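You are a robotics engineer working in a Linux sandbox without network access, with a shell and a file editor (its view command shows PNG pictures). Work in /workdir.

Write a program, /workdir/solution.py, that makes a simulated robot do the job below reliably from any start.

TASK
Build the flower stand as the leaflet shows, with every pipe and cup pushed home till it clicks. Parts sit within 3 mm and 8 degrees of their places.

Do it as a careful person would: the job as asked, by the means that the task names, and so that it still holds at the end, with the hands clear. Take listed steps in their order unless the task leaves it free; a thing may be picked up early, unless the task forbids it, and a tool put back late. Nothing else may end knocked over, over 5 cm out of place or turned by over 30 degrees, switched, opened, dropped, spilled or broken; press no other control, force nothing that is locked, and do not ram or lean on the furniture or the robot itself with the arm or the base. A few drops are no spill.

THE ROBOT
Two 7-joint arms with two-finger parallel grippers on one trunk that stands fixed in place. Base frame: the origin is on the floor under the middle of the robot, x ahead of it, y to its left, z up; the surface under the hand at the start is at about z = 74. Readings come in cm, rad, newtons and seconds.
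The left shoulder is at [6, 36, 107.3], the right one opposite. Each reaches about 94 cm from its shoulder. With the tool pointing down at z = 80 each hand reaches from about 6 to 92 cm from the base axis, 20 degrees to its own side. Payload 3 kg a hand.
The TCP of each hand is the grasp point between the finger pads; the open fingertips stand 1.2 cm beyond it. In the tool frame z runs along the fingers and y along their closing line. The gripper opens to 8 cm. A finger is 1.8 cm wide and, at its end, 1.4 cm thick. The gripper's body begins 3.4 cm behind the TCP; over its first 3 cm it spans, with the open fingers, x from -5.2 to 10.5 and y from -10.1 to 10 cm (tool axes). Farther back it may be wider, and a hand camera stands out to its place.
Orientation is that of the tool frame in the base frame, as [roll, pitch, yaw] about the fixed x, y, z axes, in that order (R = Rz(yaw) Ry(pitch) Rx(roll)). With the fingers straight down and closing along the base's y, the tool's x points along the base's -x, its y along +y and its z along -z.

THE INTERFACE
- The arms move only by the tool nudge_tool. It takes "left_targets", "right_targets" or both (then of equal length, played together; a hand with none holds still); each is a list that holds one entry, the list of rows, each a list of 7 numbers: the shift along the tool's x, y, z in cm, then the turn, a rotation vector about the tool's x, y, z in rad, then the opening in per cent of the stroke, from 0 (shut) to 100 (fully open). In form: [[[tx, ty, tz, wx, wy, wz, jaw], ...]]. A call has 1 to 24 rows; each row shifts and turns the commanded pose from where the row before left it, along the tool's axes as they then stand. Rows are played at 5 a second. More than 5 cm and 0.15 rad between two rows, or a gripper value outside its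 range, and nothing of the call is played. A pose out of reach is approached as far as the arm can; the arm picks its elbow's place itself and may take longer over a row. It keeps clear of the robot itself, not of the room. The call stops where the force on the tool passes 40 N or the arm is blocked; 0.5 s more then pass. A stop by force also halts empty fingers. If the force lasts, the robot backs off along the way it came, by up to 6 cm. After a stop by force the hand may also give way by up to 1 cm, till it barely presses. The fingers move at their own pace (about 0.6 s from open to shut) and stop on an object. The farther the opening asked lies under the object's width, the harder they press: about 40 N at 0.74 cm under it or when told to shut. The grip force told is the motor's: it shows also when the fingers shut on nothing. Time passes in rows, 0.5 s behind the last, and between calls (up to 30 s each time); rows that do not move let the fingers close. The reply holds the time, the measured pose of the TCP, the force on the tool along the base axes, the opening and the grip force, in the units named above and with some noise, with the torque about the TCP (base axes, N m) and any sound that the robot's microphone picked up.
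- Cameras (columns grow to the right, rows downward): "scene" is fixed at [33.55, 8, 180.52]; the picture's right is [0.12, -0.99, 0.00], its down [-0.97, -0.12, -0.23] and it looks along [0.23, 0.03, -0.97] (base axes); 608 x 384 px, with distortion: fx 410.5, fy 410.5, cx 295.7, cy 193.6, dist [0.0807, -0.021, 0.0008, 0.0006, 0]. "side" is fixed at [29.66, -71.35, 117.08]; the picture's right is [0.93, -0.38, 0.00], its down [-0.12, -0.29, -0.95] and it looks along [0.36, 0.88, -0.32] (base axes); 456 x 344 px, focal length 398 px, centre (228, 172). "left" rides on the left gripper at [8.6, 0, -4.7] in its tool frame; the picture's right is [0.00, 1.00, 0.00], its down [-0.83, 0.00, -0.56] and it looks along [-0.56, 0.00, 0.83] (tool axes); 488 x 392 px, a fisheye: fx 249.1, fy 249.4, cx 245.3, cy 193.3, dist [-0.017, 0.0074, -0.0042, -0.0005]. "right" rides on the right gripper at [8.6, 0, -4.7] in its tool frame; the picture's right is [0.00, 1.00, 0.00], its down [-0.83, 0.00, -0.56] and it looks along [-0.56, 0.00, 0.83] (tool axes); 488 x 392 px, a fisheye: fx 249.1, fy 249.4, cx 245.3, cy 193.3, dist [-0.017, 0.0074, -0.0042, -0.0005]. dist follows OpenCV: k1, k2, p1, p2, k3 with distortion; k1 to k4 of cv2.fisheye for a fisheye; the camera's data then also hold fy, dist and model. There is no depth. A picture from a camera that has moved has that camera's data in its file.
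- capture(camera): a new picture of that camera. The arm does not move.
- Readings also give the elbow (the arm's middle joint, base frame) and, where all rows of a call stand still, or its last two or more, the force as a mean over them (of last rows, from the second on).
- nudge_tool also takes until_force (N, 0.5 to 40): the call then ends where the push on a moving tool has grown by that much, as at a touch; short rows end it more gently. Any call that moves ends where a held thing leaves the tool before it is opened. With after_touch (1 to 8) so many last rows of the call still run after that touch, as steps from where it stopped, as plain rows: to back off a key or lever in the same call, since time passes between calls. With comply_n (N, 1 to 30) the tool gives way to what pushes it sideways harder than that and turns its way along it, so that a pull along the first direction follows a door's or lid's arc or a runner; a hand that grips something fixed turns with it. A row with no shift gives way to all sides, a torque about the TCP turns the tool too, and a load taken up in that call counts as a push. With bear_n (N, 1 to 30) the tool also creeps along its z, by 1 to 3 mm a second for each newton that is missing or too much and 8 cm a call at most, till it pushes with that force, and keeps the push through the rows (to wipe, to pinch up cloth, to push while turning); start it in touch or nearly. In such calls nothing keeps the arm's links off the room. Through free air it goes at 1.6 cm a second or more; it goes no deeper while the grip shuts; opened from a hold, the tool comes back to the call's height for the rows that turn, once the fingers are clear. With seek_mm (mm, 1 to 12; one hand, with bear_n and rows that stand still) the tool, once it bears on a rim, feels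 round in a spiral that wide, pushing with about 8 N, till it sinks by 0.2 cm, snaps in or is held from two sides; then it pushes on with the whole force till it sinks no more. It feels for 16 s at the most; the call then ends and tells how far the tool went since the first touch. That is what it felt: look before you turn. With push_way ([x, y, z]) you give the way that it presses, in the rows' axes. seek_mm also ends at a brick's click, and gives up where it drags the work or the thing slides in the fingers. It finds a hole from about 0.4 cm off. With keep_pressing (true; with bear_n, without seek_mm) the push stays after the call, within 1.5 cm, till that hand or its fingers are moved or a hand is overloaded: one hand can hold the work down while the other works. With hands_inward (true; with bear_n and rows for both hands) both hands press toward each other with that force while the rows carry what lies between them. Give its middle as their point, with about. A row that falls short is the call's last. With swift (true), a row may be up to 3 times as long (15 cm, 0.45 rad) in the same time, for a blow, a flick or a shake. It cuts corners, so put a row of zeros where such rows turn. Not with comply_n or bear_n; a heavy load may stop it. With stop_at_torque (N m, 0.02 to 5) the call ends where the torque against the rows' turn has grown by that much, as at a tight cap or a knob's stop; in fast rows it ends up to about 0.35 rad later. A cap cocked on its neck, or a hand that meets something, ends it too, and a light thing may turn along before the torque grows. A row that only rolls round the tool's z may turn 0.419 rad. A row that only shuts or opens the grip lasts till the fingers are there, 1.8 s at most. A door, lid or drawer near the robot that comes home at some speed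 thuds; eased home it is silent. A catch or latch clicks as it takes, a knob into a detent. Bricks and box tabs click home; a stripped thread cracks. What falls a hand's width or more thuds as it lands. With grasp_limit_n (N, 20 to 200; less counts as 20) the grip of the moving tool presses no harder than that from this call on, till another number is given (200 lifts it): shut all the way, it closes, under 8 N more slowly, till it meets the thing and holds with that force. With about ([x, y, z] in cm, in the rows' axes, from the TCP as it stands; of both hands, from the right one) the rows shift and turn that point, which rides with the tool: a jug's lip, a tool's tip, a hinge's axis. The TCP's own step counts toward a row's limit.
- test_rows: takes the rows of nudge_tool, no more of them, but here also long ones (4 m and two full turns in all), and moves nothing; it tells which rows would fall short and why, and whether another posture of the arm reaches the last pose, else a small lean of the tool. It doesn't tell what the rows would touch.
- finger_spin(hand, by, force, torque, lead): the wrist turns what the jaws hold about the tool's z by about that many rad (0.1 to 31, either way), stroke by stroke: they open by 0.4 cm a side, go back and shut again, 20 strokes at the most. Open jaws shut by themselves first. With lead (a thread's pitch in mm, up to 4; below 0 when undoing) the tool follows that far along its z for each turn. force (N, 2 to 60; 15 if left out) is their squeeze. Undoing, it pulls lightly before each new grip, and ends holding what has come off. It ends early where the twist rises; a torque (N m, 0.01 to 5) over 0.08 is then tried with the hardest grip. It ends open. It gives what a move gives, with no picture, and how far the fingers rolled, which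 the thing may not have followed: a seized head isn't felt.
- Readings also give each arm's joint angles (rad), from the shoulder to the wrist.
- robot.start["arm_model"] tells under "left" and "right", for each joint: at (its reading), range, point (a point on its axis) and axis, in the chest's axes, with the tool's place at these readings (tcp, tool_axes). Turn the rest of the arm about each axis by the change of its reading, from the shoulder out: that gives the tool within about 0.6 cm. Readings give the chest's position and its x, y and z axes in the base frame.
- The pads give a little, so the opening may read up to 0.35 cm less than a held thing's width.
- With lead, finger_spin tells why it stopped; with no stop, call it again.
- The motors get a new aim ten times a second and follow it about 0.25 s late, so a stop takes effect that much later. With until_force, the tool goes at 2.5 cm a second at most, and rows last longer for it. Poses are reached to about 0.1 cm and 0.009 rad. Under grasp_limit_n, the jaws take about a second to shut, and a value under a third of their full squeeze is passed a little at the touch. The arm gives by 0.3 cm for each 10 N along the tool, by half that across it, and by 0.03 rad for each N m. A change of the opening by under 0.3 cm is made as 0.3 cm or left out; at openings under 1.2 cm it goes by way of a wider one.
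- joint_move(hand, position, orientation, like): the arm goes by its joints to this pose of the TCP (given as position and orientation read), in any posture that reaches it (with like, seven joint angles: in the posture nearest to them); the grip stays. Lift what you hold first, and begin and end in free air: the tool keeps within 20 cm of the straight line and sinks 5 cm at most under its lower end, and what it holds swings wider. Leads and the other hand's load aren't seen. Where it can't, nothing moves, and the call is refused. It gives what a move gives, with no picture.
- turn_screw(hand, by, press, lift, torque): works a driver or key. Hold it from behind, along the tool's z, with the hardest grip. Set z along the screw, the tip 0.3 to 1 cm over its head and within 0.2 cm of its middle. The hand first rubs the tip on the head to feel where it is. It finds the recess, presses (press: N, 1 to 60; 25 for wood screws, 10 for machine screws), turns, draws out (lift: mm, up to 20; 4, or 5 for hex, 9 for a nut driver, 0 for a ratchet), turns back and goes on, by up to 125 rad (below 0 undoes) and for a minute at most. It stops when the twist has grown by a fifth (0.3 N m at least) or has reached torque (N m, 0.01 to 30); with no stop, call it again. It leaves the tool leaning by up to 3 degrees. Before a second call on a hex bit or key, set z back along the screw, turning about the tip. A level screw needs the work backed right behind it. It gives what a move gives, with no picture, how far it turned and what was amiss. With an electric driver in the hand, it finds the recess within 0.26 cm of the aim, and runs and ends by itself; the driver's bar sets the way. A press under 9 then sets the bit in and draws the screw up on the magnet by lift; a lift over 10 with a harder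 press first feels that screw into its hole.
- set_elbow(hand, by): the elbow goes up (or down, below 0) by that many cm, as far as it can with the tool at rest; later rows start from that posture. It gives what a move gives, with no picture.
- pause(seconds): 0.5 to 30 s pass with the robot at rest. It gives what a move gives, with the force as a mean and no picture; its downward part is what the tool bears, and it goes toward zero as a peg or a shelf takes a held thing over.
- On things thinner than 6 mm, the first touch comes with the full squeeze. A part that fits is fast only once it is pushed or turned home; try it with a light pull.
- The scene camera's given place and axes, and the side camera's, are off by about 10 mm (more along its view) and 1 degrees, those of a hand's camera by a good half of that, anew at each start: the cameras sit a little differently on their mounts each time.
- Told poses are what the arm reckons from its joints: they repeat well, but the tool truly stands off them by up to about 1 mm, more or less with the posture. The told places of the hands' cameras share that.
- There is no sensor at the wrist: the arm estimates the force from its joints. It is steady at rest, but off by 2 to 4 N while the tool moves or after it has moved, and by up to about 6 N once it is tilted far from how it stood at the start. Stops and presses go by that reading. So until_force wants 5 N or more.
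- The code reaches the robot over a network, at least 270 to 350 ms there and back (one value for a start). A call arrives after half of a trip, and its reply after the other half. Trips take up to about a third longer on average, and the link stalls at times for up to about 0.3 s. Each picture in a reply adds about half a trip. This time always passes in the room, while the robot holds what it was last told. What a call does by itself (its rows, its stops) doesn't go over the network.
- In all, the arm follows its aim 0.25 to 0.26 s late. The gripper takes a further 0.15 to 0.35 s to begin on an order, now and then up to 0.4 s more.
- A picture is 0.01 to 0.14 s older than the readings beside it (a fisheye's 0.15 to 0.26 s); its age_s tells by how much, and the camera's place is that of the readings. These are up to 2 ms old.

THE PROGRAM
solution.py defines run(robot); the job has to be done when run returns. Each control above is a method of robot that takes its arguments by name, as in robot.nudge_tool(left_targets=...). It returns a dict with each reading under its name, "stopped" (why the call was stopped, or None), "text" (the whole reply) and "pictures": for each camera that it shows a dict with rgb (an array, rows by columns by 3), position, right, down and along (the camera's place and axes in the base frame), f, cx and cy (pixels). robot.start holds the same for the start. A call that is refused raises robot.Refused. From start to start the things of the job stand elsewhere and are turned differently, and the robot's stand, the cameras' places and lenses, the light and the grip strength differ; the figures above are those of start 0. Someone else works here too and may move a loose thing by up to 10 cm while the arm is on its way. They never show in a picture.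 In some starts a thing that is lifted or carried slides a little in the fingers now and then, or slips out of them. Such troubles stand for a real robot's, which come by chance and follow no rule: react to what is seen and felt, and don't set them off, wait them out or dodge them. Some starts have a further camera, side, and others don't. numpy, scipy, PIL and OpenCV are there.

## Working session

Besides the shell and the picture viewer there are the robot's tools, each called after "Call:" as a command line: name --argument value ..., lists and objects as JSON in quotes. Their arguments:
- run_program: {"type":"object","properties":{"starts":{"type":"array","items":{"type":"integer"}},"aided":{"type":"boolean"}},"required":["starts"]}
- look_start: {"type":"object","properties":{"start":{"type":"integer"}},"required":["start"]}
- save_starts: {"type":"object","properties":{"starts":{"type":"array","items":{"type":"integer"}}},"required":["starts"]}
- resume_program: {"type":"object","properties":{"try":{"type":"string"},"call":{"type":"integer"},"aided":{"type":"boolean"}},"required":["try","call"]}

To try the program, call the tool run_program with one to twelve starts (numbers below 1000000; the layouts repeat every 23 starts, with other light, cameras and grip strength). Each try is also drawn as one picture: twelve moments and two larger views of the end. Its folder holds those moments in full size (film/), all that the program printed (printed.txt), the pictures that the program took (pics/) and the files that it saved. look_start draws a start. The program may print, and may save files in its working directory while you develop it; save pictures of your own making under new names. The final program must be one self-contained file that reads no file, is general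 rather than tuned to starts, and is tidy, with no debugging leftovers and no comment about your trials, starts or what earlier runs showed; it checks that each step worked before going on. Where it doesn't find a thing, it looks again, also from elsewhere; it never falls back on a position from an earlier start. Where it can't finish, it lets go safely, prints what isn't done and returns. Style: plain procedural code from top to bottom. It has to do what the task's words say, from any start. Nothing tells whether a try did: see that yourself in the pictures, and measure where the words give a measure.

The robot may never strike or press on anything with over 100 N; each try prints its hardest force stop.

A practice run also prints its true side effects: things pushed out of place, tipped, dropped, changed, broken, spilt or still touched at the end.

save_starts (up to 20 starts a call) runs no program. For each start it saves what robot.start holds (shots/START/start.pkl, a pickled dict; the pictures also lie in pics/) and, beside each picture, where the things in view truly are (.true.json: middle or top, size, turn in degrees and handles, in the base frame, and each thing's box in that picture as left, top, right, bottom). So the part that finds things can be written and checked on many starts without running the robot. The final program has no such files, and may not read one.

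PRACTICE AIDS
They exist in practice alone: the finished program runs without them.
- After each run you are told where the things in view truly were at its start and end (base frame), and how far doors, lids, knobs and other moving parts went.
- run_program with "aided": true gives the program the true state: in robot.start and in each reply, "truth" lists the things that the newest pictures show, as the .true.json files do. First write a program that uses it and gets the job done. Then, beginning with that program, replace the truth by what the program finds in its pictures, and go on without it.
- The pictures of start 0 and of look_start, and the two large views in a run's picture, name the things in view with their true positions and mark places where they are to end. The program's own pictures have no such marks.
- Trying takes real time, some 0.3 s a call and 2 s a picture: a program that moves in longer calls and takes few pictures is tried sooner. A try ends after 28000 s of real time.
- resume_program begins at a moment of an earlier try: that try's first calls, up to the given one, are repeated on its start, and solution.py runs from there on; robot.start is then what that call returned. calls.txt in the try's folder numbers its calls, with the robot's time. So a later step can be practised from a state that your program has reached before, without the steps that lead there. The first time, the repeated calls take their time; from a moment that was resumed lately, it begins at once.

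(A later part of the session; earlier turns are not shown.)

View /workdir/runs/020_start285/film.png

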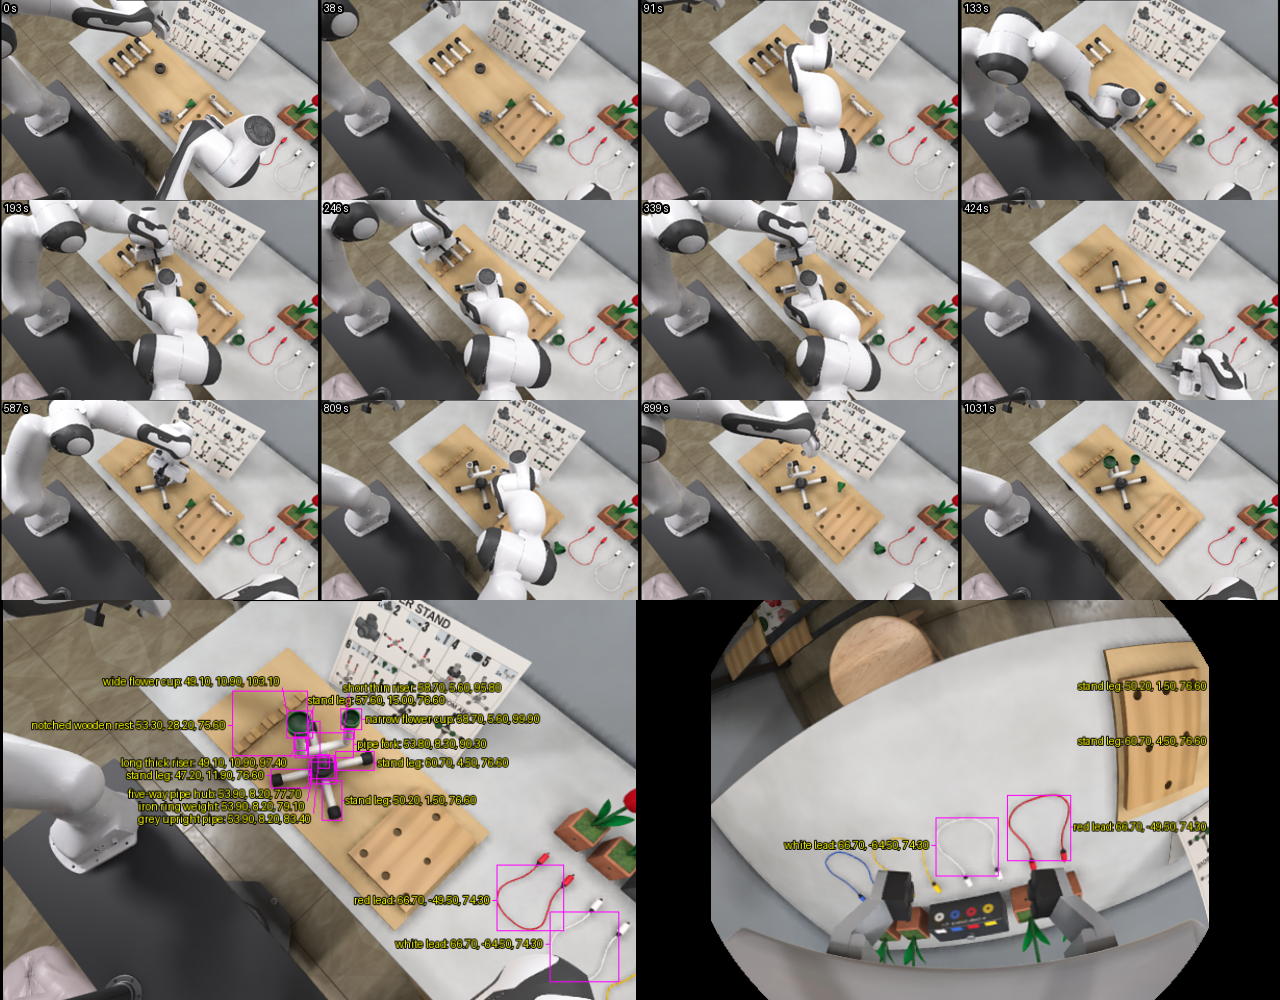

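Call:
run_program --starts '[287,288,290,291,292,293,294,295,296,297,298,299]'

```text
start 287: the program ran to its end; ended at 901 s after 433 calls; force stops 0; side effects: none; picture: runs/021_start287/film.png
truly, at the start (base frame, cm): five-way pipe hub middle [78.9, 10.0, 77.7], turned 94.0 degrees; iron ring weight middle [94.4, 30.4, 75.7], turned -176.0 degrees; stand leg middle [64.0, 31.6, 76.6], turned 0.0 degrees; stand leg middle [70.2, 31.6, 76.6], turned 0.0 degrees; stand leg middle [76.4, 31.6, 76.6], turned 0.0 degrees; stand leg middle [82.6, 31.6, 76.6], turned 0.0 degrees; grey upright pipe middle [76.8, -1.7, 76.1], turned 79.0 degrees; pipe fork middle [84.9, -5.4, 76.3], turned 5.0 degrees; long thick riser middle [74.5, 2.9, 76.1], turned 103.0 degrees; short thin riser middle [62.7, 0.8, 75.9], turned -75.0 degrees; wide flower cup middle [69.5, -39.9, 76.6], turned -74.0 degrees; narrow flower cup middle [80.3, -35.9, 75.5], turned -111.0 degrees; drilled wooden block middle [76.0, -22.0, 75.7], turned -90.0 degrees; pipe work board middle [76.0, 5.0, 74.4], turned -90.0 degrees; notched wooden rest middle [73.3, 28.2, 75.6], turned -90.0 degrees
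truly, at the end (base frame, cm): five-way pipe hub middle [72.2, 8.7, 77.7], turned -27.0 degrees; iron ring weight middle [72.2, 8.8, 79.1], turned -108.0 degrees; stand leg middle [79.1, 5.3, 76.6], turned -116.0 degrees; stand leg middle [68.8, 1.8, 76.6], turned 154.0 degrees; stand leg middle [65.3, 12.2, 76.6], turned 63.0 degrees; stand leg middle [75.7, 15.6, 76.6], turned -27.0 degrees; grey upright pipe middle [72.2, 8.7, 83.4], turned -73.0 degrees; pipe fork middle [72.3, 8.7, 90.3], turned 154.0 degrees; long thick riser middle [77.1, 6.3, 97.4], turned 66.0 degrees; short thin riser middle [67.3, 11.2, 95.8], turned -140.0 degrees; wide flower cup middle [77.1, 6.3, 103.1], turned -107.0 degrees; narrow flower cup middle [67.3, 11.2, 99.9], turned 168.0 degrees
Putting the upright aside.
Putting the long riser aside.
Putting the short riser aside.
Putting the fork aside.
Putting the fork aside.
The flower stand is built.

start 288: the program ran to its end; ended at 832 s after 398 calls; force stops 0; side effects: none; picture: runs/021_start288/film.png
truly, at the start (base frame, cm): five-way pipe hub middle [36.3, 9.7, 77.2], turned -81.0 degrees; iron ring weight middle [66.8, -3.9, 75.9], turned 15.0 degrees; stand leg middle [44.0, 31.6, 76.6], turned 0.0 degrees; stand leg middle [50.2, 31.6, 76.6], turned 0.0 degrees; stand leg middle [56.4, 31.6, 76.6], turned 0.0 degrees; stand leg middle [62.6, 31.6, 76.6], turned 0.0 degrees; grey upright pipe middle [53.8, 11.3, 76.1], turned -63.0 degrees; pipe fork middle [66.0, -20.9, 78.9], turned -90.0 degrees; long thick riser middle [39.1, 2.3, 75.9], turned -122.0 degrees; short thin riser middle [51.6, -36.9, 75.0], turned -105.0 degrees; wide flower cup middle [46.8, -10.3, 77.5], turned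 -75.0 degrees; narrow flower cup middle [53.7, 1.3, 76.4], turned 61.0 degrees; notched wooden rest middle [53.3, 28.2, 75.6], turned -90.0 degrees; drilled wooden block middle [56.0, -22.0, 75.7], turned -90.0 degrees; pipe work board middle [56.0, 5.0, 74.4], turned -90.0 degrees; flower stand leaflet middle [85.6, 2.6, 87.3], turned -87.0 degrees
truly, at the end (base frame, cm): five-way pipe hub middle [58.4, 5.7, 77.7], turned -179.0 degrees; iron ring weight middle [58.3, 5.7, 79.1], turned 76.0 degrees; stand leg middle [66.1, 5.8, 76.6], turned -89.0 degrees; stand leg middle [50.7, 5.6, 76.6], turned 91.0 degrees; stand leg middle [58.5, -2.1, 76.6], turned -179.0 degrees; stand leg middle [58.3, 13.4, 76.6], turned 1.0 degrees; grey upright pipe middle [58.4, 5.7, 83.4], turned -175.0 degrees; pipe fork middle [58.4, 5.8, 90.3], turned -89.0 degrees; long thick riser middle [58.3, 11.2, 97.4], turned -47.0 degrees; short thin riser middle [58.4, 0.2, 95.8], turned -26.0 degrees; wide flower cup middle [58.3, 11.2, 103.1], turned -79.0 degrees; narrow flower cup middle [58.4, 0.2, 99.9], turned 133.0 degrees; red lead middle [66.7, -49.5, 74.3]; white lead middle [66.7, -64.5, 74.3]; notched wooden rest middle [53.4, 28.2, 75.6], turned -90.0 degrees
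Putting the narrow cup aside.
Putting the upright aside.
Putting the ring aside.
The flower stand is built.

start 290: the program ran to its end; ended at 747 s after 360 calls; force stops 0; side effects: none; picture: runs/021_start290/film.png
truly, at the start (base frame, cm): five-way pipe hub middle [57.8, -0.6, 77.7], turned -124.0 degrees; iron ring weight middle [73.3, 7.5, 75.9], turned -165.0 degrees; stand leg middle [49.0, 21.6, 76.6], turned 0.0 degrees; stand leg middle [55.2, 21.6, 76.6], turned 0.0 degrees; stand leg middle [61.4, 21.6, 76.6], turned 0.0 degrees; stand leg middle [67.6, 21.6, 76.6], turned 0.0 degrees; grey upright pipe middle [46.0, 7.8, 76.1], turned -4.0 degrees; pipe fork middle [71.0, -30.9, 78.9], turned -90.0 degrees; long thick riser middle [44.1, -23.2, 75.9], turned 142.0 degrees; short thin riser middle [49.6, -10.3, 75.9], turned -82.0 degrees; wide flower cup middle [68.6, -46.4, 75.9], turned -147.0 degrees; narrow flower cup middle [48.9, -18.1, 76.4], turned 35.0 degrees; notched wooden rest middle [58.3, 18.2, 75.6], turned -90.0 degrees; pipe work board middle [61.0, -5.0, 74.4], turned -90.0 degrees; drilled wooden block middle [61.0, -32.0, 75.7], turned -90.0 degrees
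truly, at the end (base frame, cm): five-way pipe hub middle [65.3, -1.4, 77.7], turned 150.0 degrees; iron ring weight middle [65.3, -1.4, 79.1], turned -79.0 degrees; stand leg middle [72.0, -5.2, 76.6], turned -120.0 degrees; stand leg middle [58.6, 2.4, 76.6], turned 60.0 degrees; stand leg middle [61.5, -8.1, 76.6], turned 150.0 degrees; stand leg middle [69.1, 5.3, 76.6], turned -29.0 degrees; grey upright pipe middle [65.3, -1.4, 83.4], turned -98.0 degrees; pipe fork middle [65.2, -1.3, 90.3], turned -30.0 degrees; long thick riser middle [60.5, 1.4, 97.4], turned 39.0 degrees; short thin riser middle [70.1, -4.1, 95.8], turned 47.0 degrees; wide flower cup middle [60.5, 1.4, 103.1], turned -45.0 degrees; narrow flower cup middle [70.0, -4.1, 99.9], turned 169.0 degrees; drilled wooden block middle [61.0, -32.0, 75.7], turned -90.0 degrees; red lead middle [71.7, -59.5, 74.3]
Putting the ring aside.
The flower stand is built.

start 291: the program ran to its end; ended at 980 s after 505 calls; force stops 0; side effects: none; picture: runs/021_start291/film.png
truly, at the start (base frame, cm): five-way pipe hub middle [65.8, -8.0, 77.7], turned -131.0 degrees; iron ring weight middle [82.1, -3.8, 75.9], turned -146.0 degrees; stand leg middle [59.0, 16.6, 76.6], turned 0.0 degrees; stand leg middle [65.2, 16.6, 76.6], turned 0.0 degrees; stand leg middle [71.4, 16.6, 76.6], turned 0.0 degrees; stand leg middle [77.6, 16.6, 76.6], turned 0.0 degrees; grey upright pipe middle [59.7, -16.6, 76.1], turned 64.0 degrees; pipe fork middle [80.4, -26.2, 78.9], turned 103.0 degrees; long thick riser middle [58.3, -50.7, 75.7], turned -25.0 degrees; short thin riser middle [54.1, -18.5, 75.7], turned -71.0 degrees; wide flower cup middle [79.9, -51.6, 75.9], turned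 -180.0 degrees; narrow flower cup middle [68.1, -24.3, 76.4], turned 152.0 degrees; drilled wooden block middle [71.0, -37.0, 75.7], turned -90.0 degrees; notched wooden rest middle [68.3, 13.2, 75.6], turned -90.0 degrees; pipe work board middle [71.0, -10.0, 74.4], turned -90.0 degrees
truly, at the end (base frame, cm): five-way pipe hub middle [66.9, -4.7, 77.7], turned 149.0 degrees; iron ring weight middle [66.9, -4.6, 79.1], turned 107.0 degrees; stand leg middle [63.0, -11.3, 76.6], turned 149.0 degrees; stand leg middle [73.5, -8.6, 76.6], turned -121.0 degrees; stand leg middle [60.3, -0.7, 76.6], turned 59.0 degrees; stand leg middle [70.9, 2.0, 76.6], turned -31.0 degrees; grey upright pipe middle [66.9, -4.7, 83.4], turned 46.0 degrees; pipe fork middle [67.0, -4.7, 90.3], turned 150.0 degrees; long thick riser middle [71.7, -7.4, 97.4], turned 173.0 degrees; short thin riser middle [62.1, -1.9, 95.8], turned 62.0 degrees; wide flower cup middle [71.7, -7.4, 103.1], turned -76.0 degrees; narrow flower cup middle [62.1, -1.9, 99.9], turned 105.0 degrees; drilled wooden block middle [71.0, -37.0, 75.7], turned -90.0 degrees
Putting the narrow cup aside.
Putting the upright aside.
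Putting the ring aside.
Setback: the left arm stopped in row 6 (left hand): the held thing left the tool; the commanded pose is now the measured one.
Setback: the left arm stopped in row 6 (left hand): the held thing left the tool; the commanded pose is now the measured one.
The flower stand is built.

start 292: the program ran to its end; ended at 789 s after 382 calls; force stops 0; side effects: none; picture: runs/021_start292/film.png
truly, at the start (base frame, cm): five-way pipe hub middle [62.8, 6.0, 77.7], turned 86.0 degrees; iron ring weight middle [75.1, -1.6, 75.9], turned 156.0 degrees; stand leg middle [54.0, 26.6, 76.6], turned 0.0 degrees; stand leg middle [60.2, 26.6, 76.6], turned 0.0 degrees; stand leg middle [66.4, 26.6, 76.6], turned 0.0 degrees; stand leg middle [72.6, 26.6, 76.6], turned 0.0 degrees; grey upright pipe middle [53.3, -2.6, 76.1], turned 35.0 degrees; pipe fork middle [79.9, -19.8, 78.9], turned -105.0 degrees; long thick riser middle [46.4, -12.1, 75.2], turned 171.0 degrees; short thin riser middle [62.5, -14.8, 75.9], turned 99.0 degrees; wide flower cup middle [49.8, 7.5, 77.5], turned 73.0 degrees; narrow flower cup middle [67.7, -40.8, 75.5], turned -23.0 degrees; drilled wooden block middle [66.0, -27.0, 75.7], turned -90.0 degrees; notched wooden rest middle [63.3, 23.2, 75.6], turned -90.0 degrees; pipe work board middle [66.0, 0.0, 74.4], turned -90.0 degrees
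truly, at the end (base frame, cm): five-way pipe hub middle [70.1, 2.1, 77.7], turned 1.0 degrees; iron ring weight middle [70.1, 2.2, 79.1], turned -11.0 degrees; stand leg middle [77.8, 2.2, 76.6], turned -89.0 degrees; stand leg middle [70.2, -5.6, 76.6], turned -179.0 degrees; stand leg middle [62.4, 2.0, 76.6], turned 91.0 degrees; stand leg middle [70.0, 9.8, 76.6], turned 1.0 degrees; grey upright pipe middle [70.1, 2.1, 83.4], turned 170.0 degrees; pipe fork middle [70.1, 2.2, 90.3], turned -90.0 degrees; long thick riser middle [70.1, 7.6, 97.4], turned 72.0 degrees; short thin riser middle [70.1, -3.4, 95.8], turned -121.0 degrees; wide flower cup middle [70.1, 7.6, 103.1], turned 98.0 degrees; narrow flower cup middle [70.1, -3.4, 99.9], turned 114.0 degrees
Putting the ring aside.
Putting the short riser aside.
The flower stand is built.

start 293: the program ran to its end; ended at 1162 s after 586 calls; force stops 0; side effects: none; picture: runs/021_start293/film.png
truly, at the start (base frame, cm): five-way pipe hub middle [71.9, -2.3, 77.7], turned 8.0 degrees; iron ring weight middle [83.1, 1.0, 75.9], turned 136.0 degrees; stand leg middle [59.0, 26.6, 76.6], turned 0.0 degrees; stand leg middle [65.2, 26.6, 76.6], turned 0.0 degrees; stand leg middle [71.4, 26.6, 76.6], turned 0.0 degrees; stand leg middle [77.6, 26.6, 76.6], turned 0.0 degrees; grey upright pipe middle [64.6, -14.3, 76.1], turned 56.0 degrees; pipe fork middle [85.4, -12.3, 76.3], turned 91.0 degrees; long thick riser middle [54.6, -41.4, 75.2], turned -161.0 degrees; short thin riser middle [57.9, -0.3, 75.9], turned 119.0 degrees; wide flower cup middle [56.9, -44.1, 76.6], turned -179.0 degrees; narrow flower cup middle [67.2, -8.8, 76.4], turned -7.0 degrees; notched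 wooden rest middle [68.3, 23.2, 75.6], turned -90.0 degrees; drilled wooden block middle [71.0, -27.0, 75.7], turned -90.0 degrees; pipe work board middle [71.0, 0.0, 74.4], turned -90.0 degrees
truly, at the end (base frame, cm): five-way pipe hub middle [70.8, 1.0, 77.7], turned -93.0 degrees; iron ring weight middle [70.8, 1.1, 79.1], turned -92.0 degrees; stand leg middle [78.5, 0.6, 76.6], turned -93.0 degrees; stand leg middle [70.4, -6.7, 76.6], turned 177.0 degrees; stand leg middle [63.1, 1.4, 76.6], turned 87.0 degrees; stand leg middle [71.2, 8.7, 76.6], turned -3.0 degrees; grey upright pipe middle [70.8, 1.0, 83.4], turned 118.0 degrees; pipe fork middle [70.9, 1.0, 90.3], turned 177.0 degrees; long thick riser middle [76.3, 0.7, 97.4], turned 84.0 degrees; short thin riser middle [65.3, 1.4, 95.8], turned 124.0 degrees; wide flower cup middle [76.3, 0.7, 103.1], turned -62.0 degrees; narrow flower cup middle [65.3, 1.4, 99.9], turned 107.0 degrees
Putting the narrow cup aside.
Putting the short riser aside.
Putting the ring aside.
Putting the fork aside.
Putting the long riser aside.
Setback: the wide cup is not where it was.
Setback: the long riser does not go in.
The flower stand is built.

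start 294: the program ran to its end; ended at 906 s after 435 calls; force stops 0; side effects: none; picture: runs/021_start294/film.png
truly, at the start (base frame, cm): five-way pipe hub middle [67.0, 17.3, 77.7], turned -89.0 degrees; iron ring weight middle [86.8, 7.2, 75.9], turned 17.0 degrees; stand leg middle [64.0, 36.6, 76.6], turned 0.0 degrees; stand leg middle [70.2, 36.6, 76.6], turned 0.0 degrees; stand leg middle [76.4, 36.6, 76.6], turned 0.0 degrees; stand leg middle [82.6, 36.6, 76.6], turned 0.0 degrees; grey upright pipe middle [58.1, -20.7, 75.8], turned 129.0 degrees; pipe fork middle [87.7, -3.8, 76.3], turned -34.0 degrees; long thick riser middle [59.7, -7.3, 76.0], turned -94.0 degrees; short thin riser middle [59.2, -14.0, 75.9], turned -130.0 degrees; wide flower cup middle [63.6, -33.4, 76.6], turned -59.0 degrees; narrow flower cup middle [67.3, -0.5, 76.4], turned 164.0 degrees; notched wooden rest middle [73.3, 33.2, 75.6], turned -90.0 degrees; drilled wooden block middle [76.0, -17.0, 75.7], turned -90.0 degrees; pipe work board middle [76.0, 10.0, 74.4], turned -90.0 degrees
truly, at the end (base frame, cm): five-way pipe hub middle [72.1, 11.1, 77.7], turned -179.0 degrees; iron ring weight middle [72.1, 11.1, 79.1], turned -31.0 degrees; stand leg middle [79.8, 11.2, 76.6], turned -89.0 degrees; stand leg middle [72.2, 3.4, 76.6], turned -179.0 degrees; stand leg middle [64.4, 11.0, 76.6], turned 91.0 degrees; stand leg middle [72.0, 18.8, 76.6], turned 1.0 degrees; grey upright pipe middle [72.1, 11.1, 83.4], turned 151.0 degrees; pipe fork middle [72.1, 11.0, 90.3], turned 91.0 degrees; long thick riser middle [72.2, 5.6, 97.4], turned -159.0 degrees; short thin riser middle [72.0, 16.6, 95.8], turned -136.0 degrees; wide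 flower cup middle [72.2, 5.6, 103.1], turned -81.0 degrees; narrow flower cup middle [72.0, 16.6, 99.9], turned 71.0 degrees
Putting the narrow cup aside.
Putting the ring aside.
Setback: the ring is not where it was.
Putting the ring aside.
The flower stand is built.

start 295: the program ran to its end; ended at 806 s after 380 calls; force stops 0; side effects: none; picture: runs/021_start295/film.png
truly, at the start (base frame, cm): five-way pipe hub middle [68.0, 2.8, 77.7], turned -4.0 degrees; iron ring weight middle [78.9, -0.2, 75.9], turned -22.0 degrees; stand leg middle [59.0, 31.6, 76.6], turned 0.0 degrees; stand leg middle [65.2, 31.6, 76.6], turned 0.0 degrees; stand leg middle [71.4, 31.6, 76.6], turned 0.0 degrees; stand leg middle [77.6, 31.6, 76.6], turned 0.0 degrees; grey upright pipe middle [54.9, -5.3, 76.1], turned -65.0 degrees; pipe fork middle [87.1, -26.9, 78.9], turned 44.0 degrees; long thick riser middle [65.0, -9.2, 76.1], turned -24.0 degrees; short thin riser middle [69.4, -35.6, 75.0], turned -79.0 degrees; wide flower cup middle [57.2, -24.0, 77.5], turned -59.0 degrees; narrow flower cup middle [55.3, -13.2, 76.4], turned 165.0 degrees; notched wooden rest middle [68.3, 28.2, 75.6], turned -90.0 degrees; drilled wooden block middle [71.0, -22.0, 75.7], turned -90.0 degrees; pipe work board middle [71.0, 5.0, 74.4], turned -90.0 degrees; red lead middle [81.7, -49.5, 74.3]
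truly, at the end (base frame, cm): five-way pipe hub middle [70.9, 5.8, 77.7], turned -88.0 degrees; iron ring weight middle [70.9, 5.9, 79.1], turned -35.0 degrees; stand leg middle [78.6, 6.2, 76.6], turned -88.0 degrees; stand leg middle [71.2, -1.9, 76.6], turned -178.0 degrees; stand leg middle [63.2, 5.5, 76.6], turned 92.0 degrees; stand leg middle [70.6, 13.6, 76.6], turned 2.0 degrees; grey upright pipe middle [70.9, 5.8, 83.4], turned -104.0 degrees; pipe fork middle [70.9, 5.7, 90.3], turned 93.0 degrees; long thick riser middle [71.1, 0.3, 97.4], turned -59.0 degrees; short thin riser middle [70.6, 11.3, 95.8], turned 79.0 degrees; wide flower cup middle [71.1, 0.3, 103.1], turned -52.0 degrees; narrow flower cup middle [70.6, 11.3, 99.9], turned 89.0 degrees
Putting the ring aside.
Putting the long riser aside.
The flower stand is built.

start 296: the program ran to its end; ended at 826 s after 384 calls; force stops 0; side effects: none; picture: runs/021_start296/film.png
truly, at the start (base frame, cm): five-way pipe hub middle [64.0, 3.5, 77.7], turned -6.0 degrees; iron ring weight middle [79.4, 21.4, 75.7], turned -130.0 degrees; stand leg middle [49.0, 16.6, 76.6], turned 0.0 degrees; stand leg middle [55.2, 16.6, 76.6], turned 0.0 degrees; stand leg middle [61.4, 16.6, 76.6], turned 0.0 degrees; stand leg middle [67.6, 16.6, 76.6], turned 0.0 degrees; grey upright pipe middle [51.8, -10.4, 76.1], turned 34.0 degrees; pipe fork middle [76.6, -42.0, 78.9], turned 79.0 degrees; long thick riser middle [44.6, -16.1, 75.9], turned 73.0 degrees; short thin riser middle [43.1, -42.5, 75.6], turned 114.0 degrees; wide flower cup middle [58.3, -19.6, 77.5], turned 1.0 degrees; narrow flower cup middle [70.6, -50.9, 75.5], turned -104.0 degrees; notched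 wooden rest middle [58.3, 13.2, 75.6], turned -90.0 degrees; drilled wooden block middle [61.0, -37.0, 75.7], turned -90.0 degrees; pipe work board middle [61.0, -10.0, 74.4], turned -90.0 degrees
truly, at the end (base frame, cm): five-way pipe hub middle [63.4, -10.1, 77.7], turned -91.0 degrees; iron ring weight middle [63.4, -10.1, 79.1], turned -123.0 degrees; stand leg middle [71.1, -10.2, 76.6], turned -91.0 degrees; stand leg middle [63.2, -17.8, 76.6], turned 179.0 degrees; stand leg middle [55.7, -9.9, 76.6], turned 89.0 degrees; stand leg middle [63.5, -2.4, 76.6], turned -1.0 degrees; grey upright pipe middle [63.4, -10.1, 83.4], turned -29.0 degrees; pipe fork middle [63.4, -10.2, 90.3], turned 89.0 degrees; long thick riser middle [63.3, -15.6, 97.4], turned 138.0 degrees; short thin riser middle [63.5, -4.6, 95.8], turned 48.0 degrees; wide flower cup middle [63.3, -15.6, 103.1], turned -148.0 degrees; narrow flower cup middle [63.5, -4.6, 99.9], turned 0.0 degrees; drilled wooden block middle [61.0, -37.0, 75.7], turned -90.0 degrees; red lead middle [71.7, -64.5, 74.3]
Putting the wide cup aside.
Putting the upright aside.
The flower stand is built.

start 297: the program ran to its end; ended at 1139 s after 547 calls; force stops 0; side effects: none; picture: runs/021_start297/film.png
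truly, at the start (base frame, cm): five-way pipe hub middle [51.6, 23.3, 77.3], turned 114.0 degrees; iron ring weight middle [85.4, 43.0, 75.9], turned 152.0 degrees; stand leg middle [59.0, 36.6, 76.6], turned 0.0 degrees; stand leg middle [65.2, 36.6, 76.6], turned 0.0 degrees; stand leg middle [71.4, 36.6, 76.6], turned 0.0 degrees; stand leg middle [77.6, 36.6, 76.6], turned 0.0 degrees; grey upright pipe middle [56.1, -13.3, 76.1], turned -14.0 degrees; pipe fork middle [81.5, -2.5, 76.3], turned 163.0 degrees; long thick riser middle [71.7, 11.3, 76.1], turned -1.0 degrees; short thin riser middle [55.9, -23.8, 75.9], turned 128.0 degrees; wide flower cup middle [59.8, 5.6, 77.5], turned 86.0 degrees; narrow flower cup middle [67.2, 6.8, 76.4], turned 57.0 degrees; drilled wooden block middle [71.0, -17.0, 75.7], turned -90.0 degrees; notched wooden rest middle [68.3, 33.2, 75.6], turned -90.0 degrees; pipe work board middle [71.0, 10.0, 74.4], turned -90.0 degrees; red lead middle [81.7, -44.5, 74.3]
truly, at the end (base frame, cm): five-way pipe hub middle [66.5, 14.4, 77.7], turned 62.0 degrees; iron ring weight middle [66.6, 14.4, 79.1], turned 165.0 degrees; stand leg middle [73.4, 10.8, 76.6], turned -117.0 degrees; stand leg middle [59.7, 18.0, 76.6], turned 62.0 degrees; stand leg middle [63.0, 7.6, 76.6], turned 152.0 degrees; stand leg middle [70.1, 21.2, 76.6], turned -27.0 degrees; grey upright pipe middle [66.5, 14.4, 83.4], turned -160.0 degrees; pipe fork middle [66.6, 14.4, 90.3], turned 152.0 degrees; long thick riser middle [71.4, 11.9, 97.4], turned 52.0 degrees; short thin riser middle [61.7, 16.9, 95.8], turned -125.0 degrees; wide flower cup middle [71.4, 11.8, 103.1], turned -87.0 degrees; narrow flower cup middle [61.7, 16.9, 99.9], turned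 154.0 degrees; notched wooden rest middle [68.4, 33.2, 75.6], turned -90.0 degrees
Putting the wide cup aside.
Putting the narrow cup aside.
Setback: the narrow cup has shifted in the fingers.
Putting the narrow cup aside.
Putting the long riser aside.
Putting the fork aside.
Putting the upright aside.
Setback: the right arm stopped in row 4 (right hand): the held thing left the tool; the commanded pose is now the measured one.
The flower stand is built.

start 298: the program ran to its end; ended at 847 s after 393 calls; force stops 0; side effects: none; picture: runs/021_start298/film.png
truly, at the start (base frame, cm): five-way pipe hub middle [60.9, 3.0, 77.7], turned -172.0 degrees; iron ring weight middle [72.2, 5.2, 75.9], turned -8.0 degrees; stand leg middle [49.0, 21.6, 76.6], turned 0.0 degrees; stand leg middle [55.2, 21.6, 76.6], turned 0.0 degrees; stand leg middle [61.4, 21.6, 76.6], turned 0.0 degrees; stand leg middle [67.6, 21.6, 76.6], turned 0.0 degrees; grey upright pipe middle [46.0, -36.5, 76.1], turned -171.0 degrees; pipe fork middle [71.1, -15.3, 76.3], turned -21.0 degrees; long thick riser middle [58.9, -48.0, 75.2], turned -128.0 degrees; short thin riser middle [53.2, -49.1, 75.0], turned -82.0 degrees; wide flower cup middle [57.0, -16.4, 77.5], turned -33.0 degrees; narrow flower cup middle [45.7, -18.8, 76.4], turned 35.0 degrees; notched wooden rest middle [58.3, 18.2, 75.6], turned -90.0 degrees; drilled wooden block middle [61.0, -32.0, 75.7], turned -90.0 degrees; pipe work board middle [61.0, -5.0, 74.4], turned -90.0 degrees; red lead middle [71.7, -59.5, 74.3]
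truly, at the end (base frame, cm): five-way pipe hub middle [56.7, -0.8, 77.7], turned 61.0 degrees; iron ring weight middle [56.8, -0.7, 79.1], turned 1.0 degrees; stand leg middle [63.5, -4.5, 76.6], turned -119.0 degrees; stand leg middle [53.0, -7.5, 76.6], turned 151.0 degrees; stand leg middle [50.0, 3.0, 76.6], turned 61.0 degrees; stand leg middle [60.4, 6.0, 76.6], turned -29.0 degrees; grey upright pipe middle [56.7, -0.7, 83.4], turned 16.0 degrees; pipe fork middle [56.8, -0.7, 90.3], turned -119.0 degrees; long thick riser middle [59.4, 4.1, 97.4], turned 95.0 degrees; short thin riser middle [54.1, -5.6, 95.8], turned -52.0 degrees; wide flower cup middle [59.4, 4.1, 103.1], turned 128.0 degrees; narrow flower cup middle [54.1, -5.6, 99.9], turned 129.0 degrees; drilled wooden block middle [60.9, -32.0, 75.7], turned -90.0 degrees; red lead middle [71.7, -59.5, 74.3]
Putting the wide cup aside.
Putting the ring aside.
Putting the upright aside.
The flower stand is built.

start 299: the program ran to its end; ended at 962 s after 443 calls; force stops 0; side effects: none; picture: runs/021_start299/film.png
truly, at the start (base frame, cm): five-way pipe hub middle [65.7, 13.4, 77.7], turned -105.0 degrees; iron ring weight middle [79.3, 11.6, 75.9], turned -102.0 degrees; stand leg middle [54.0, 36.6, 76.6], turned 0.0 degrees; stand leg middle [60.2, 36.6, 76.6], turned 0.0 degrees; stand leg middle [66.4, 36.6, 76.6], turned 0.0 degrees; stand leg middle [72.6, 36.6, 76.6], turned 0.0 degrees; grey upright pipe middle [67.7, 4.2, 76.1], turned 49.0 degrees; pipe fork middle [81.8, -17.9, 78.9], turned -168.0 degrees; long thick riser middle [57.4, 5.4, 76.1], turned -22.0 degrees; short thin riser middle [50.1, -4.0, 75.9], turned -127.0 degrees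; wide flower cup middle [55.0, 18.6, 77.5], turned 46.0 degrees; narrow flower cup middle [67.6, -4.0, 76.4], turned 174.0 degrees; notched wooden rest middle [63.3, 33.2, 75.6], turned -90.0 degrees; drilled wooden block middle [66.0, -17.0, 75.7], turned -90.0 degrees; pipe work board middle [66.0, 10.0, 74.4], turned -90.0 degrees
truly, at the end (base frame, cm): five-way pipe hub middle [66.3, 10.0, 77.7], turned -178.0 degrees; iron ring weight middle [66.3, 10.0, 79.1], turned -115.0 degrees; stand leg middle [74.0, 10.3, 76.6], turned -87.0 degrees; stand leg middle [66.7, 2.3, 76.6], turned -178.0 degrees; stand leg middle [58.6, 9.7, 76.6], turned 92.0 degrees; stand leg middle [66.0, 17.7, 76.6], turned 3.0 degrees; grey upright pipe middle [66.3, 10.0, 83.4], turned -87.0 degrees; pipe fork middle [66.4, 10.0, 90.3], turned -177.0 degrees; long thick riser middle [71.8, 10.3, 97.4], turned 49.0 degrees; short thin riser middle [60.8, 9.7, 95.8], turned -155.0 degrees; wide flower cup middle [71.8, 10.3, 103.1], turned -126.0 degrees; narrow flower cup middle [60.8, 9.7, 99.9], turned 168.0 degrees; notched wooden rest middle [63.3, 33.2, 75.6], turned -90.0 degrees
Putting the wide cup aside.
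Putting the narrow cup aside.
Putting the upright aside.
Putting the long riser aside.
Putting the ring aside.
The flower stand is built.
```

```bash
cd /workdir; cd runs/021_start293; cat printed.txt; ls film; ls pics | grep png | wc -l; grep capture calls.txt | awk '{printf "%d:%s@%s ", NR, $1, $2}'; echo; ls pics | grep png | tail -70 | tr '\n' ' '
```

```text
Putting the narrow cup aside.
Putting the short riser aside.
Putting the ring aside.
Putting the fork aside.
Putting the long riser aside.
Setback: the wide cup is not where it was.
Setback: the long riser does not go in.
The flower stand is built.
00_0s.png
01_38s.png
02_100s.png
03_129s.png
04_189s.png
05_271s.png
06_377s.png
07_525s.png
08_732s.png
09_855s.png
10_999s.png
11_1162s.png
130
1:3@2.3 2:6@4.7 3:11@12.3 4:14@15.3 5:17@18.2 6:20@21.2 7:23@24.4 8:26@27.7 9:31@34.9 10:34@38.0 11:37@40.8 12:40@44.0 13:43@47.0 14:46@49.8 15:51@90.3 16:53@95.2 17:58@102.9 18:67@124.9 19:69@129.6 20:74@140.2 21:84@171.4 22:86@176.1 23:93@190.8 24:102@214.4 25:104@219.6 26:109@226.5 27:118@249.0 28:120@253.9 29:126@263.3 30:128@268.4 31:133@276.2 32:135@279.7 33:152@315.4 34:154@320.0 35:160@333.1 36:162@338.0 37:168@347.0 38:170@350.4 39:184@381.6 40:186@386.3 41:191@398.4 42:193@403.4 43:198@410.5 44:200@413.9 45:217@449.9 46:219@454.5 47:224@467.0 48:226@471.7 49:231@478.8 50:233@482.2 51:251@525.0 52:253@529.9 53:258@539.9 54:260@543.5 55:271@571.3 56:273@575.9 57:278@584.9 58:280@588.1 59:292@622.4 60:294@627.2 61:300@637.8 62:308@656.4 63:310@661.2 64:315@671.7 65:317@675.3 66:321@682.7 67:328@698.9 68:330@703.5 69:342@733.4 70:344@738.2 71:349@747.5 72:356@761.5 73:361@768.3 74:364@771.2 75:367@774.0 76:370@776.6 77:373@779.7 78:376@782.4 79:381@789.6 80:384@792.4 81:387@795.2 82:390@798.1 83:393@800.9 84:396@803.6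 85:401@817.0 86:403@821.3 87:408@830.8 88:410@834.0 89:414@841.2 90:419@850.1 91:423@857.1 92:427@864.7 93:431@872.1 94:435@879.3 95:439@886.6 96:444@895.4 97:449@904.2 98:453@911.6 99:468@941.8 100:471@945.0 101:474@947.9 102:477@950.9 103:480@954.0 104:483@957.2 105:488@964.2 106:491@967.3 107:494@970.1 108:497@973.2 109:500@976.2 110:503@978.8 111:508@994.6 112:510@999.1 113:516@1009.2 114:518@1012.7 115:529@1038.0 116:531@1042.6 117:537@1053.6 118:539@1057.2 119:550@1080.7 120:552@1085.3 121:558@1097.9 122:560@1101.6 123:569@1123.7 124:571@1128.5 125:576@1139.3 126:578@1142.7 
320_right.png 322_right.png 335_right.png 337_right.png 343_right.png 352_right.png 354_right.png 359_right.png 361_right.png 365_right.png 373_left.png 375_left.png 388_right.png 390_right.png 395_right.png 402_right.png 407_right.png 411_right.png 414_right.png 417_right.png 420_right.png 423_right.png 428_left.png 431_left.png 434_left.png 437_left.png 440_left.png 443_left.png 449_right.png 451_right.png 456_right.png 458_right.png 462_right.png 467_right.png 472_right.png 476_right.png 480_right.png 484_right.png 488_right.png 493_right.png 499_right.png 503_right.png 518_right.png 521_right.png 524_right.png 528_right.png 531_right.png 534_right.png 539_left.png 542_left.png 545_left.png 548_left.png 551_left.png 554_left.png 559_right.png 562_right.png 568_right.png 570_right.png 581_left.png 583_left.png 590_left.png 592_left.png 603_right.png 605_right.png 611_right.png 613_right.png 623_right.png 625_right.png 630_right.png 632_right.png 
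```

View /workdir/runs/021_start293/film.png

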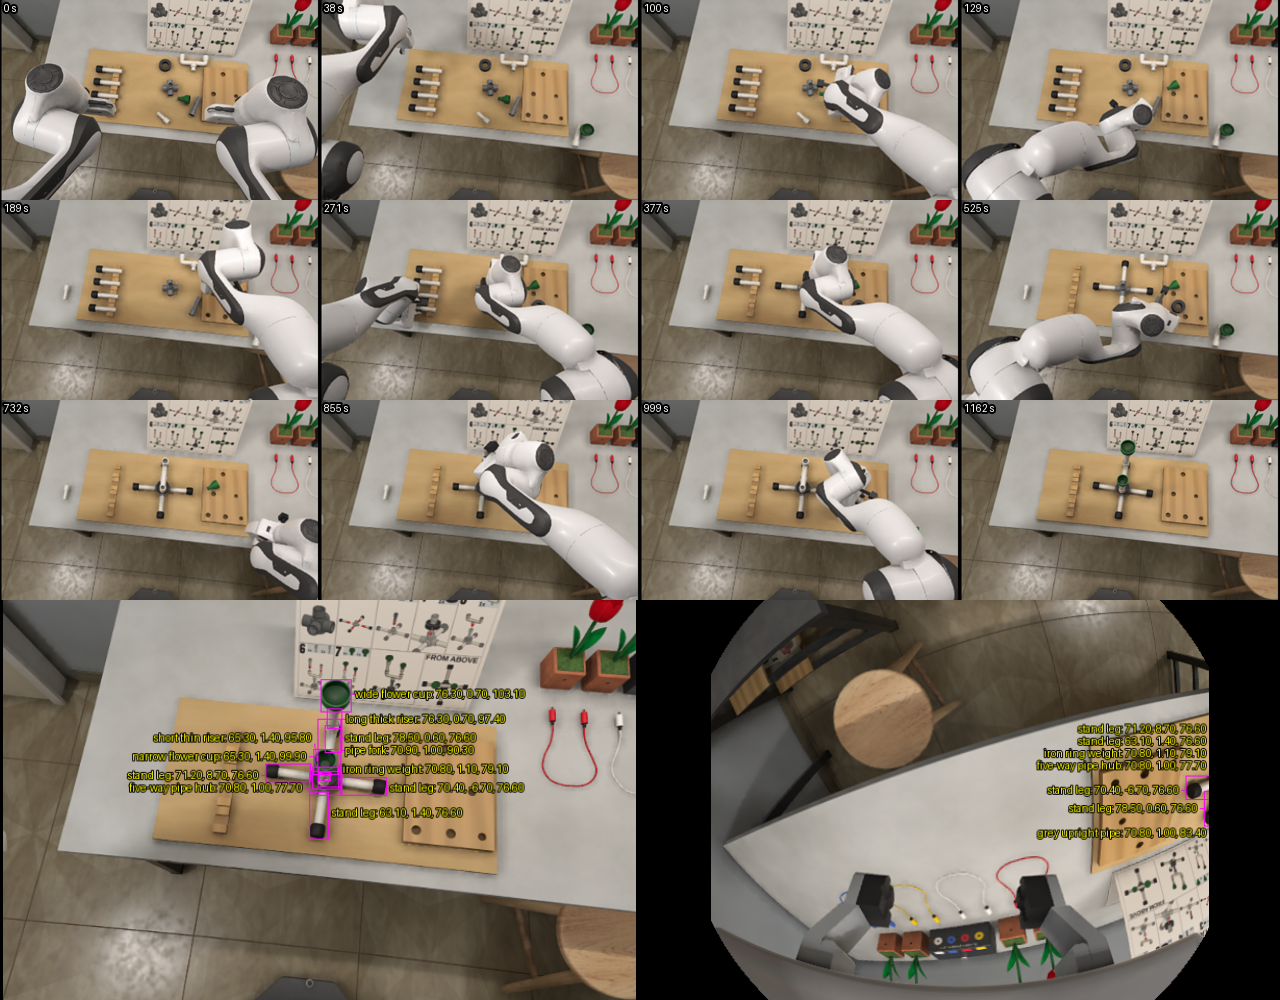

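```bash
cd /workdir; python3 - <<'E'
import cv2,numpy as np
ims=[]
for n in (451,456,458,472,503,562,568,570):
    im=cv2.imread('runs/021_start293/pics/%03d_right.png'%n); cv2.putText(im,str(n),(10,25),0,.8,(0,255,255),2); ims.append(im)
cv2.imwrite('tmp/a.png',np.vstack([np.hstack(ims[:4]),np.hstack(ims[4:])]))
E
```

```text
(no output)
```

View /workdir/tmp/a.png

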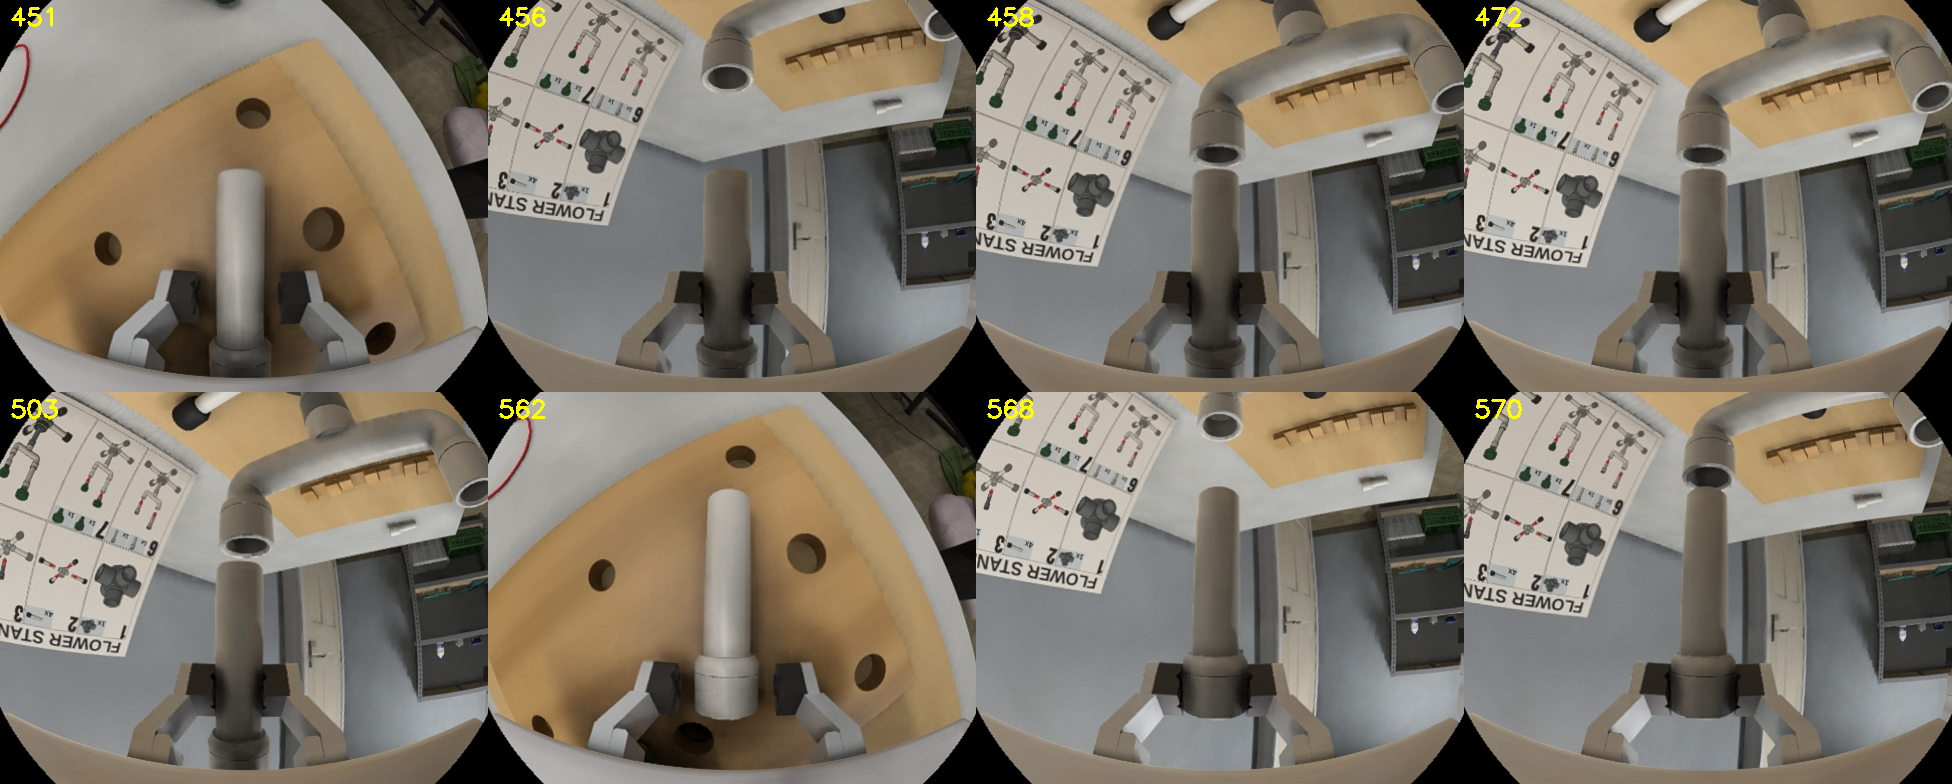

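```bash
cd /workdir; ls runs/020_start285/film | tr '\n' ' '; python3 - <<'E'
import cv2,numpy as np,glob
def crop(p,box):
    im=cv2.imread(p); h,w=im.shape[:2]; x0,y0,x1,y1=box
    im=cv2.resize(im[int(y0*h):int(y1*h),int(x0*w):int(x1*w)],(400,330),interpolation=cv2.INTER_CUBIC)
    cv2.putText(im,p.split('start')[1][:3]+' '+p.split('_')[-1][:-4],(8,22),0,.7,(0,255,255),2); return im
a=sorted(glob.glob('runs/020_start285/film/*.png'))
top=[crop(a[i],(.5,.45,.92,1)) for i in (1,8,9,10)]
bot=[]
for n in (388,390,395,423):
    im=cv2.resize(cv2.imread('runs/021_start293/pics/%03d_right.png'%n),(400,330)); cv2.putText(im,'293 #%d'%n,(8,22),0,.7,(0,255,255),2); bot.append(im)
cv2.imwrite('tmp/a.png',np.vstack([np.hstack(top),np.hstack(bot)]))
E
grep -c 'left the tool' runs/02[01]_start*/printed.txt | grep -v ':0'; grep -l -E 'has moved|not where it was' runs/02[01]_start*/printed.txt | wc -l; cmp solution.py runs/021_start299/solution.py && echo "solution.py is the tested build"
```

```text
00_0s.png 01_38s.png 02_91s.png 03_133s.png 04_193s.png 05_246s.png 06_339s.png 07_424s.png 08_587s.png 09_809s.png 10_899s.png 11_1031s.png runs/020_start280/printed.txt:2
runs/020_start281/printed.txt:1
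runs/020_start283/printed.txt:2
runs/020_start284/printed.txt:2
runs/020_start285/printed.txt:2
runs/021_start291/printed.txt:2
runs/021_start297/printed.txt:1
6
solution.py is the tested build
```

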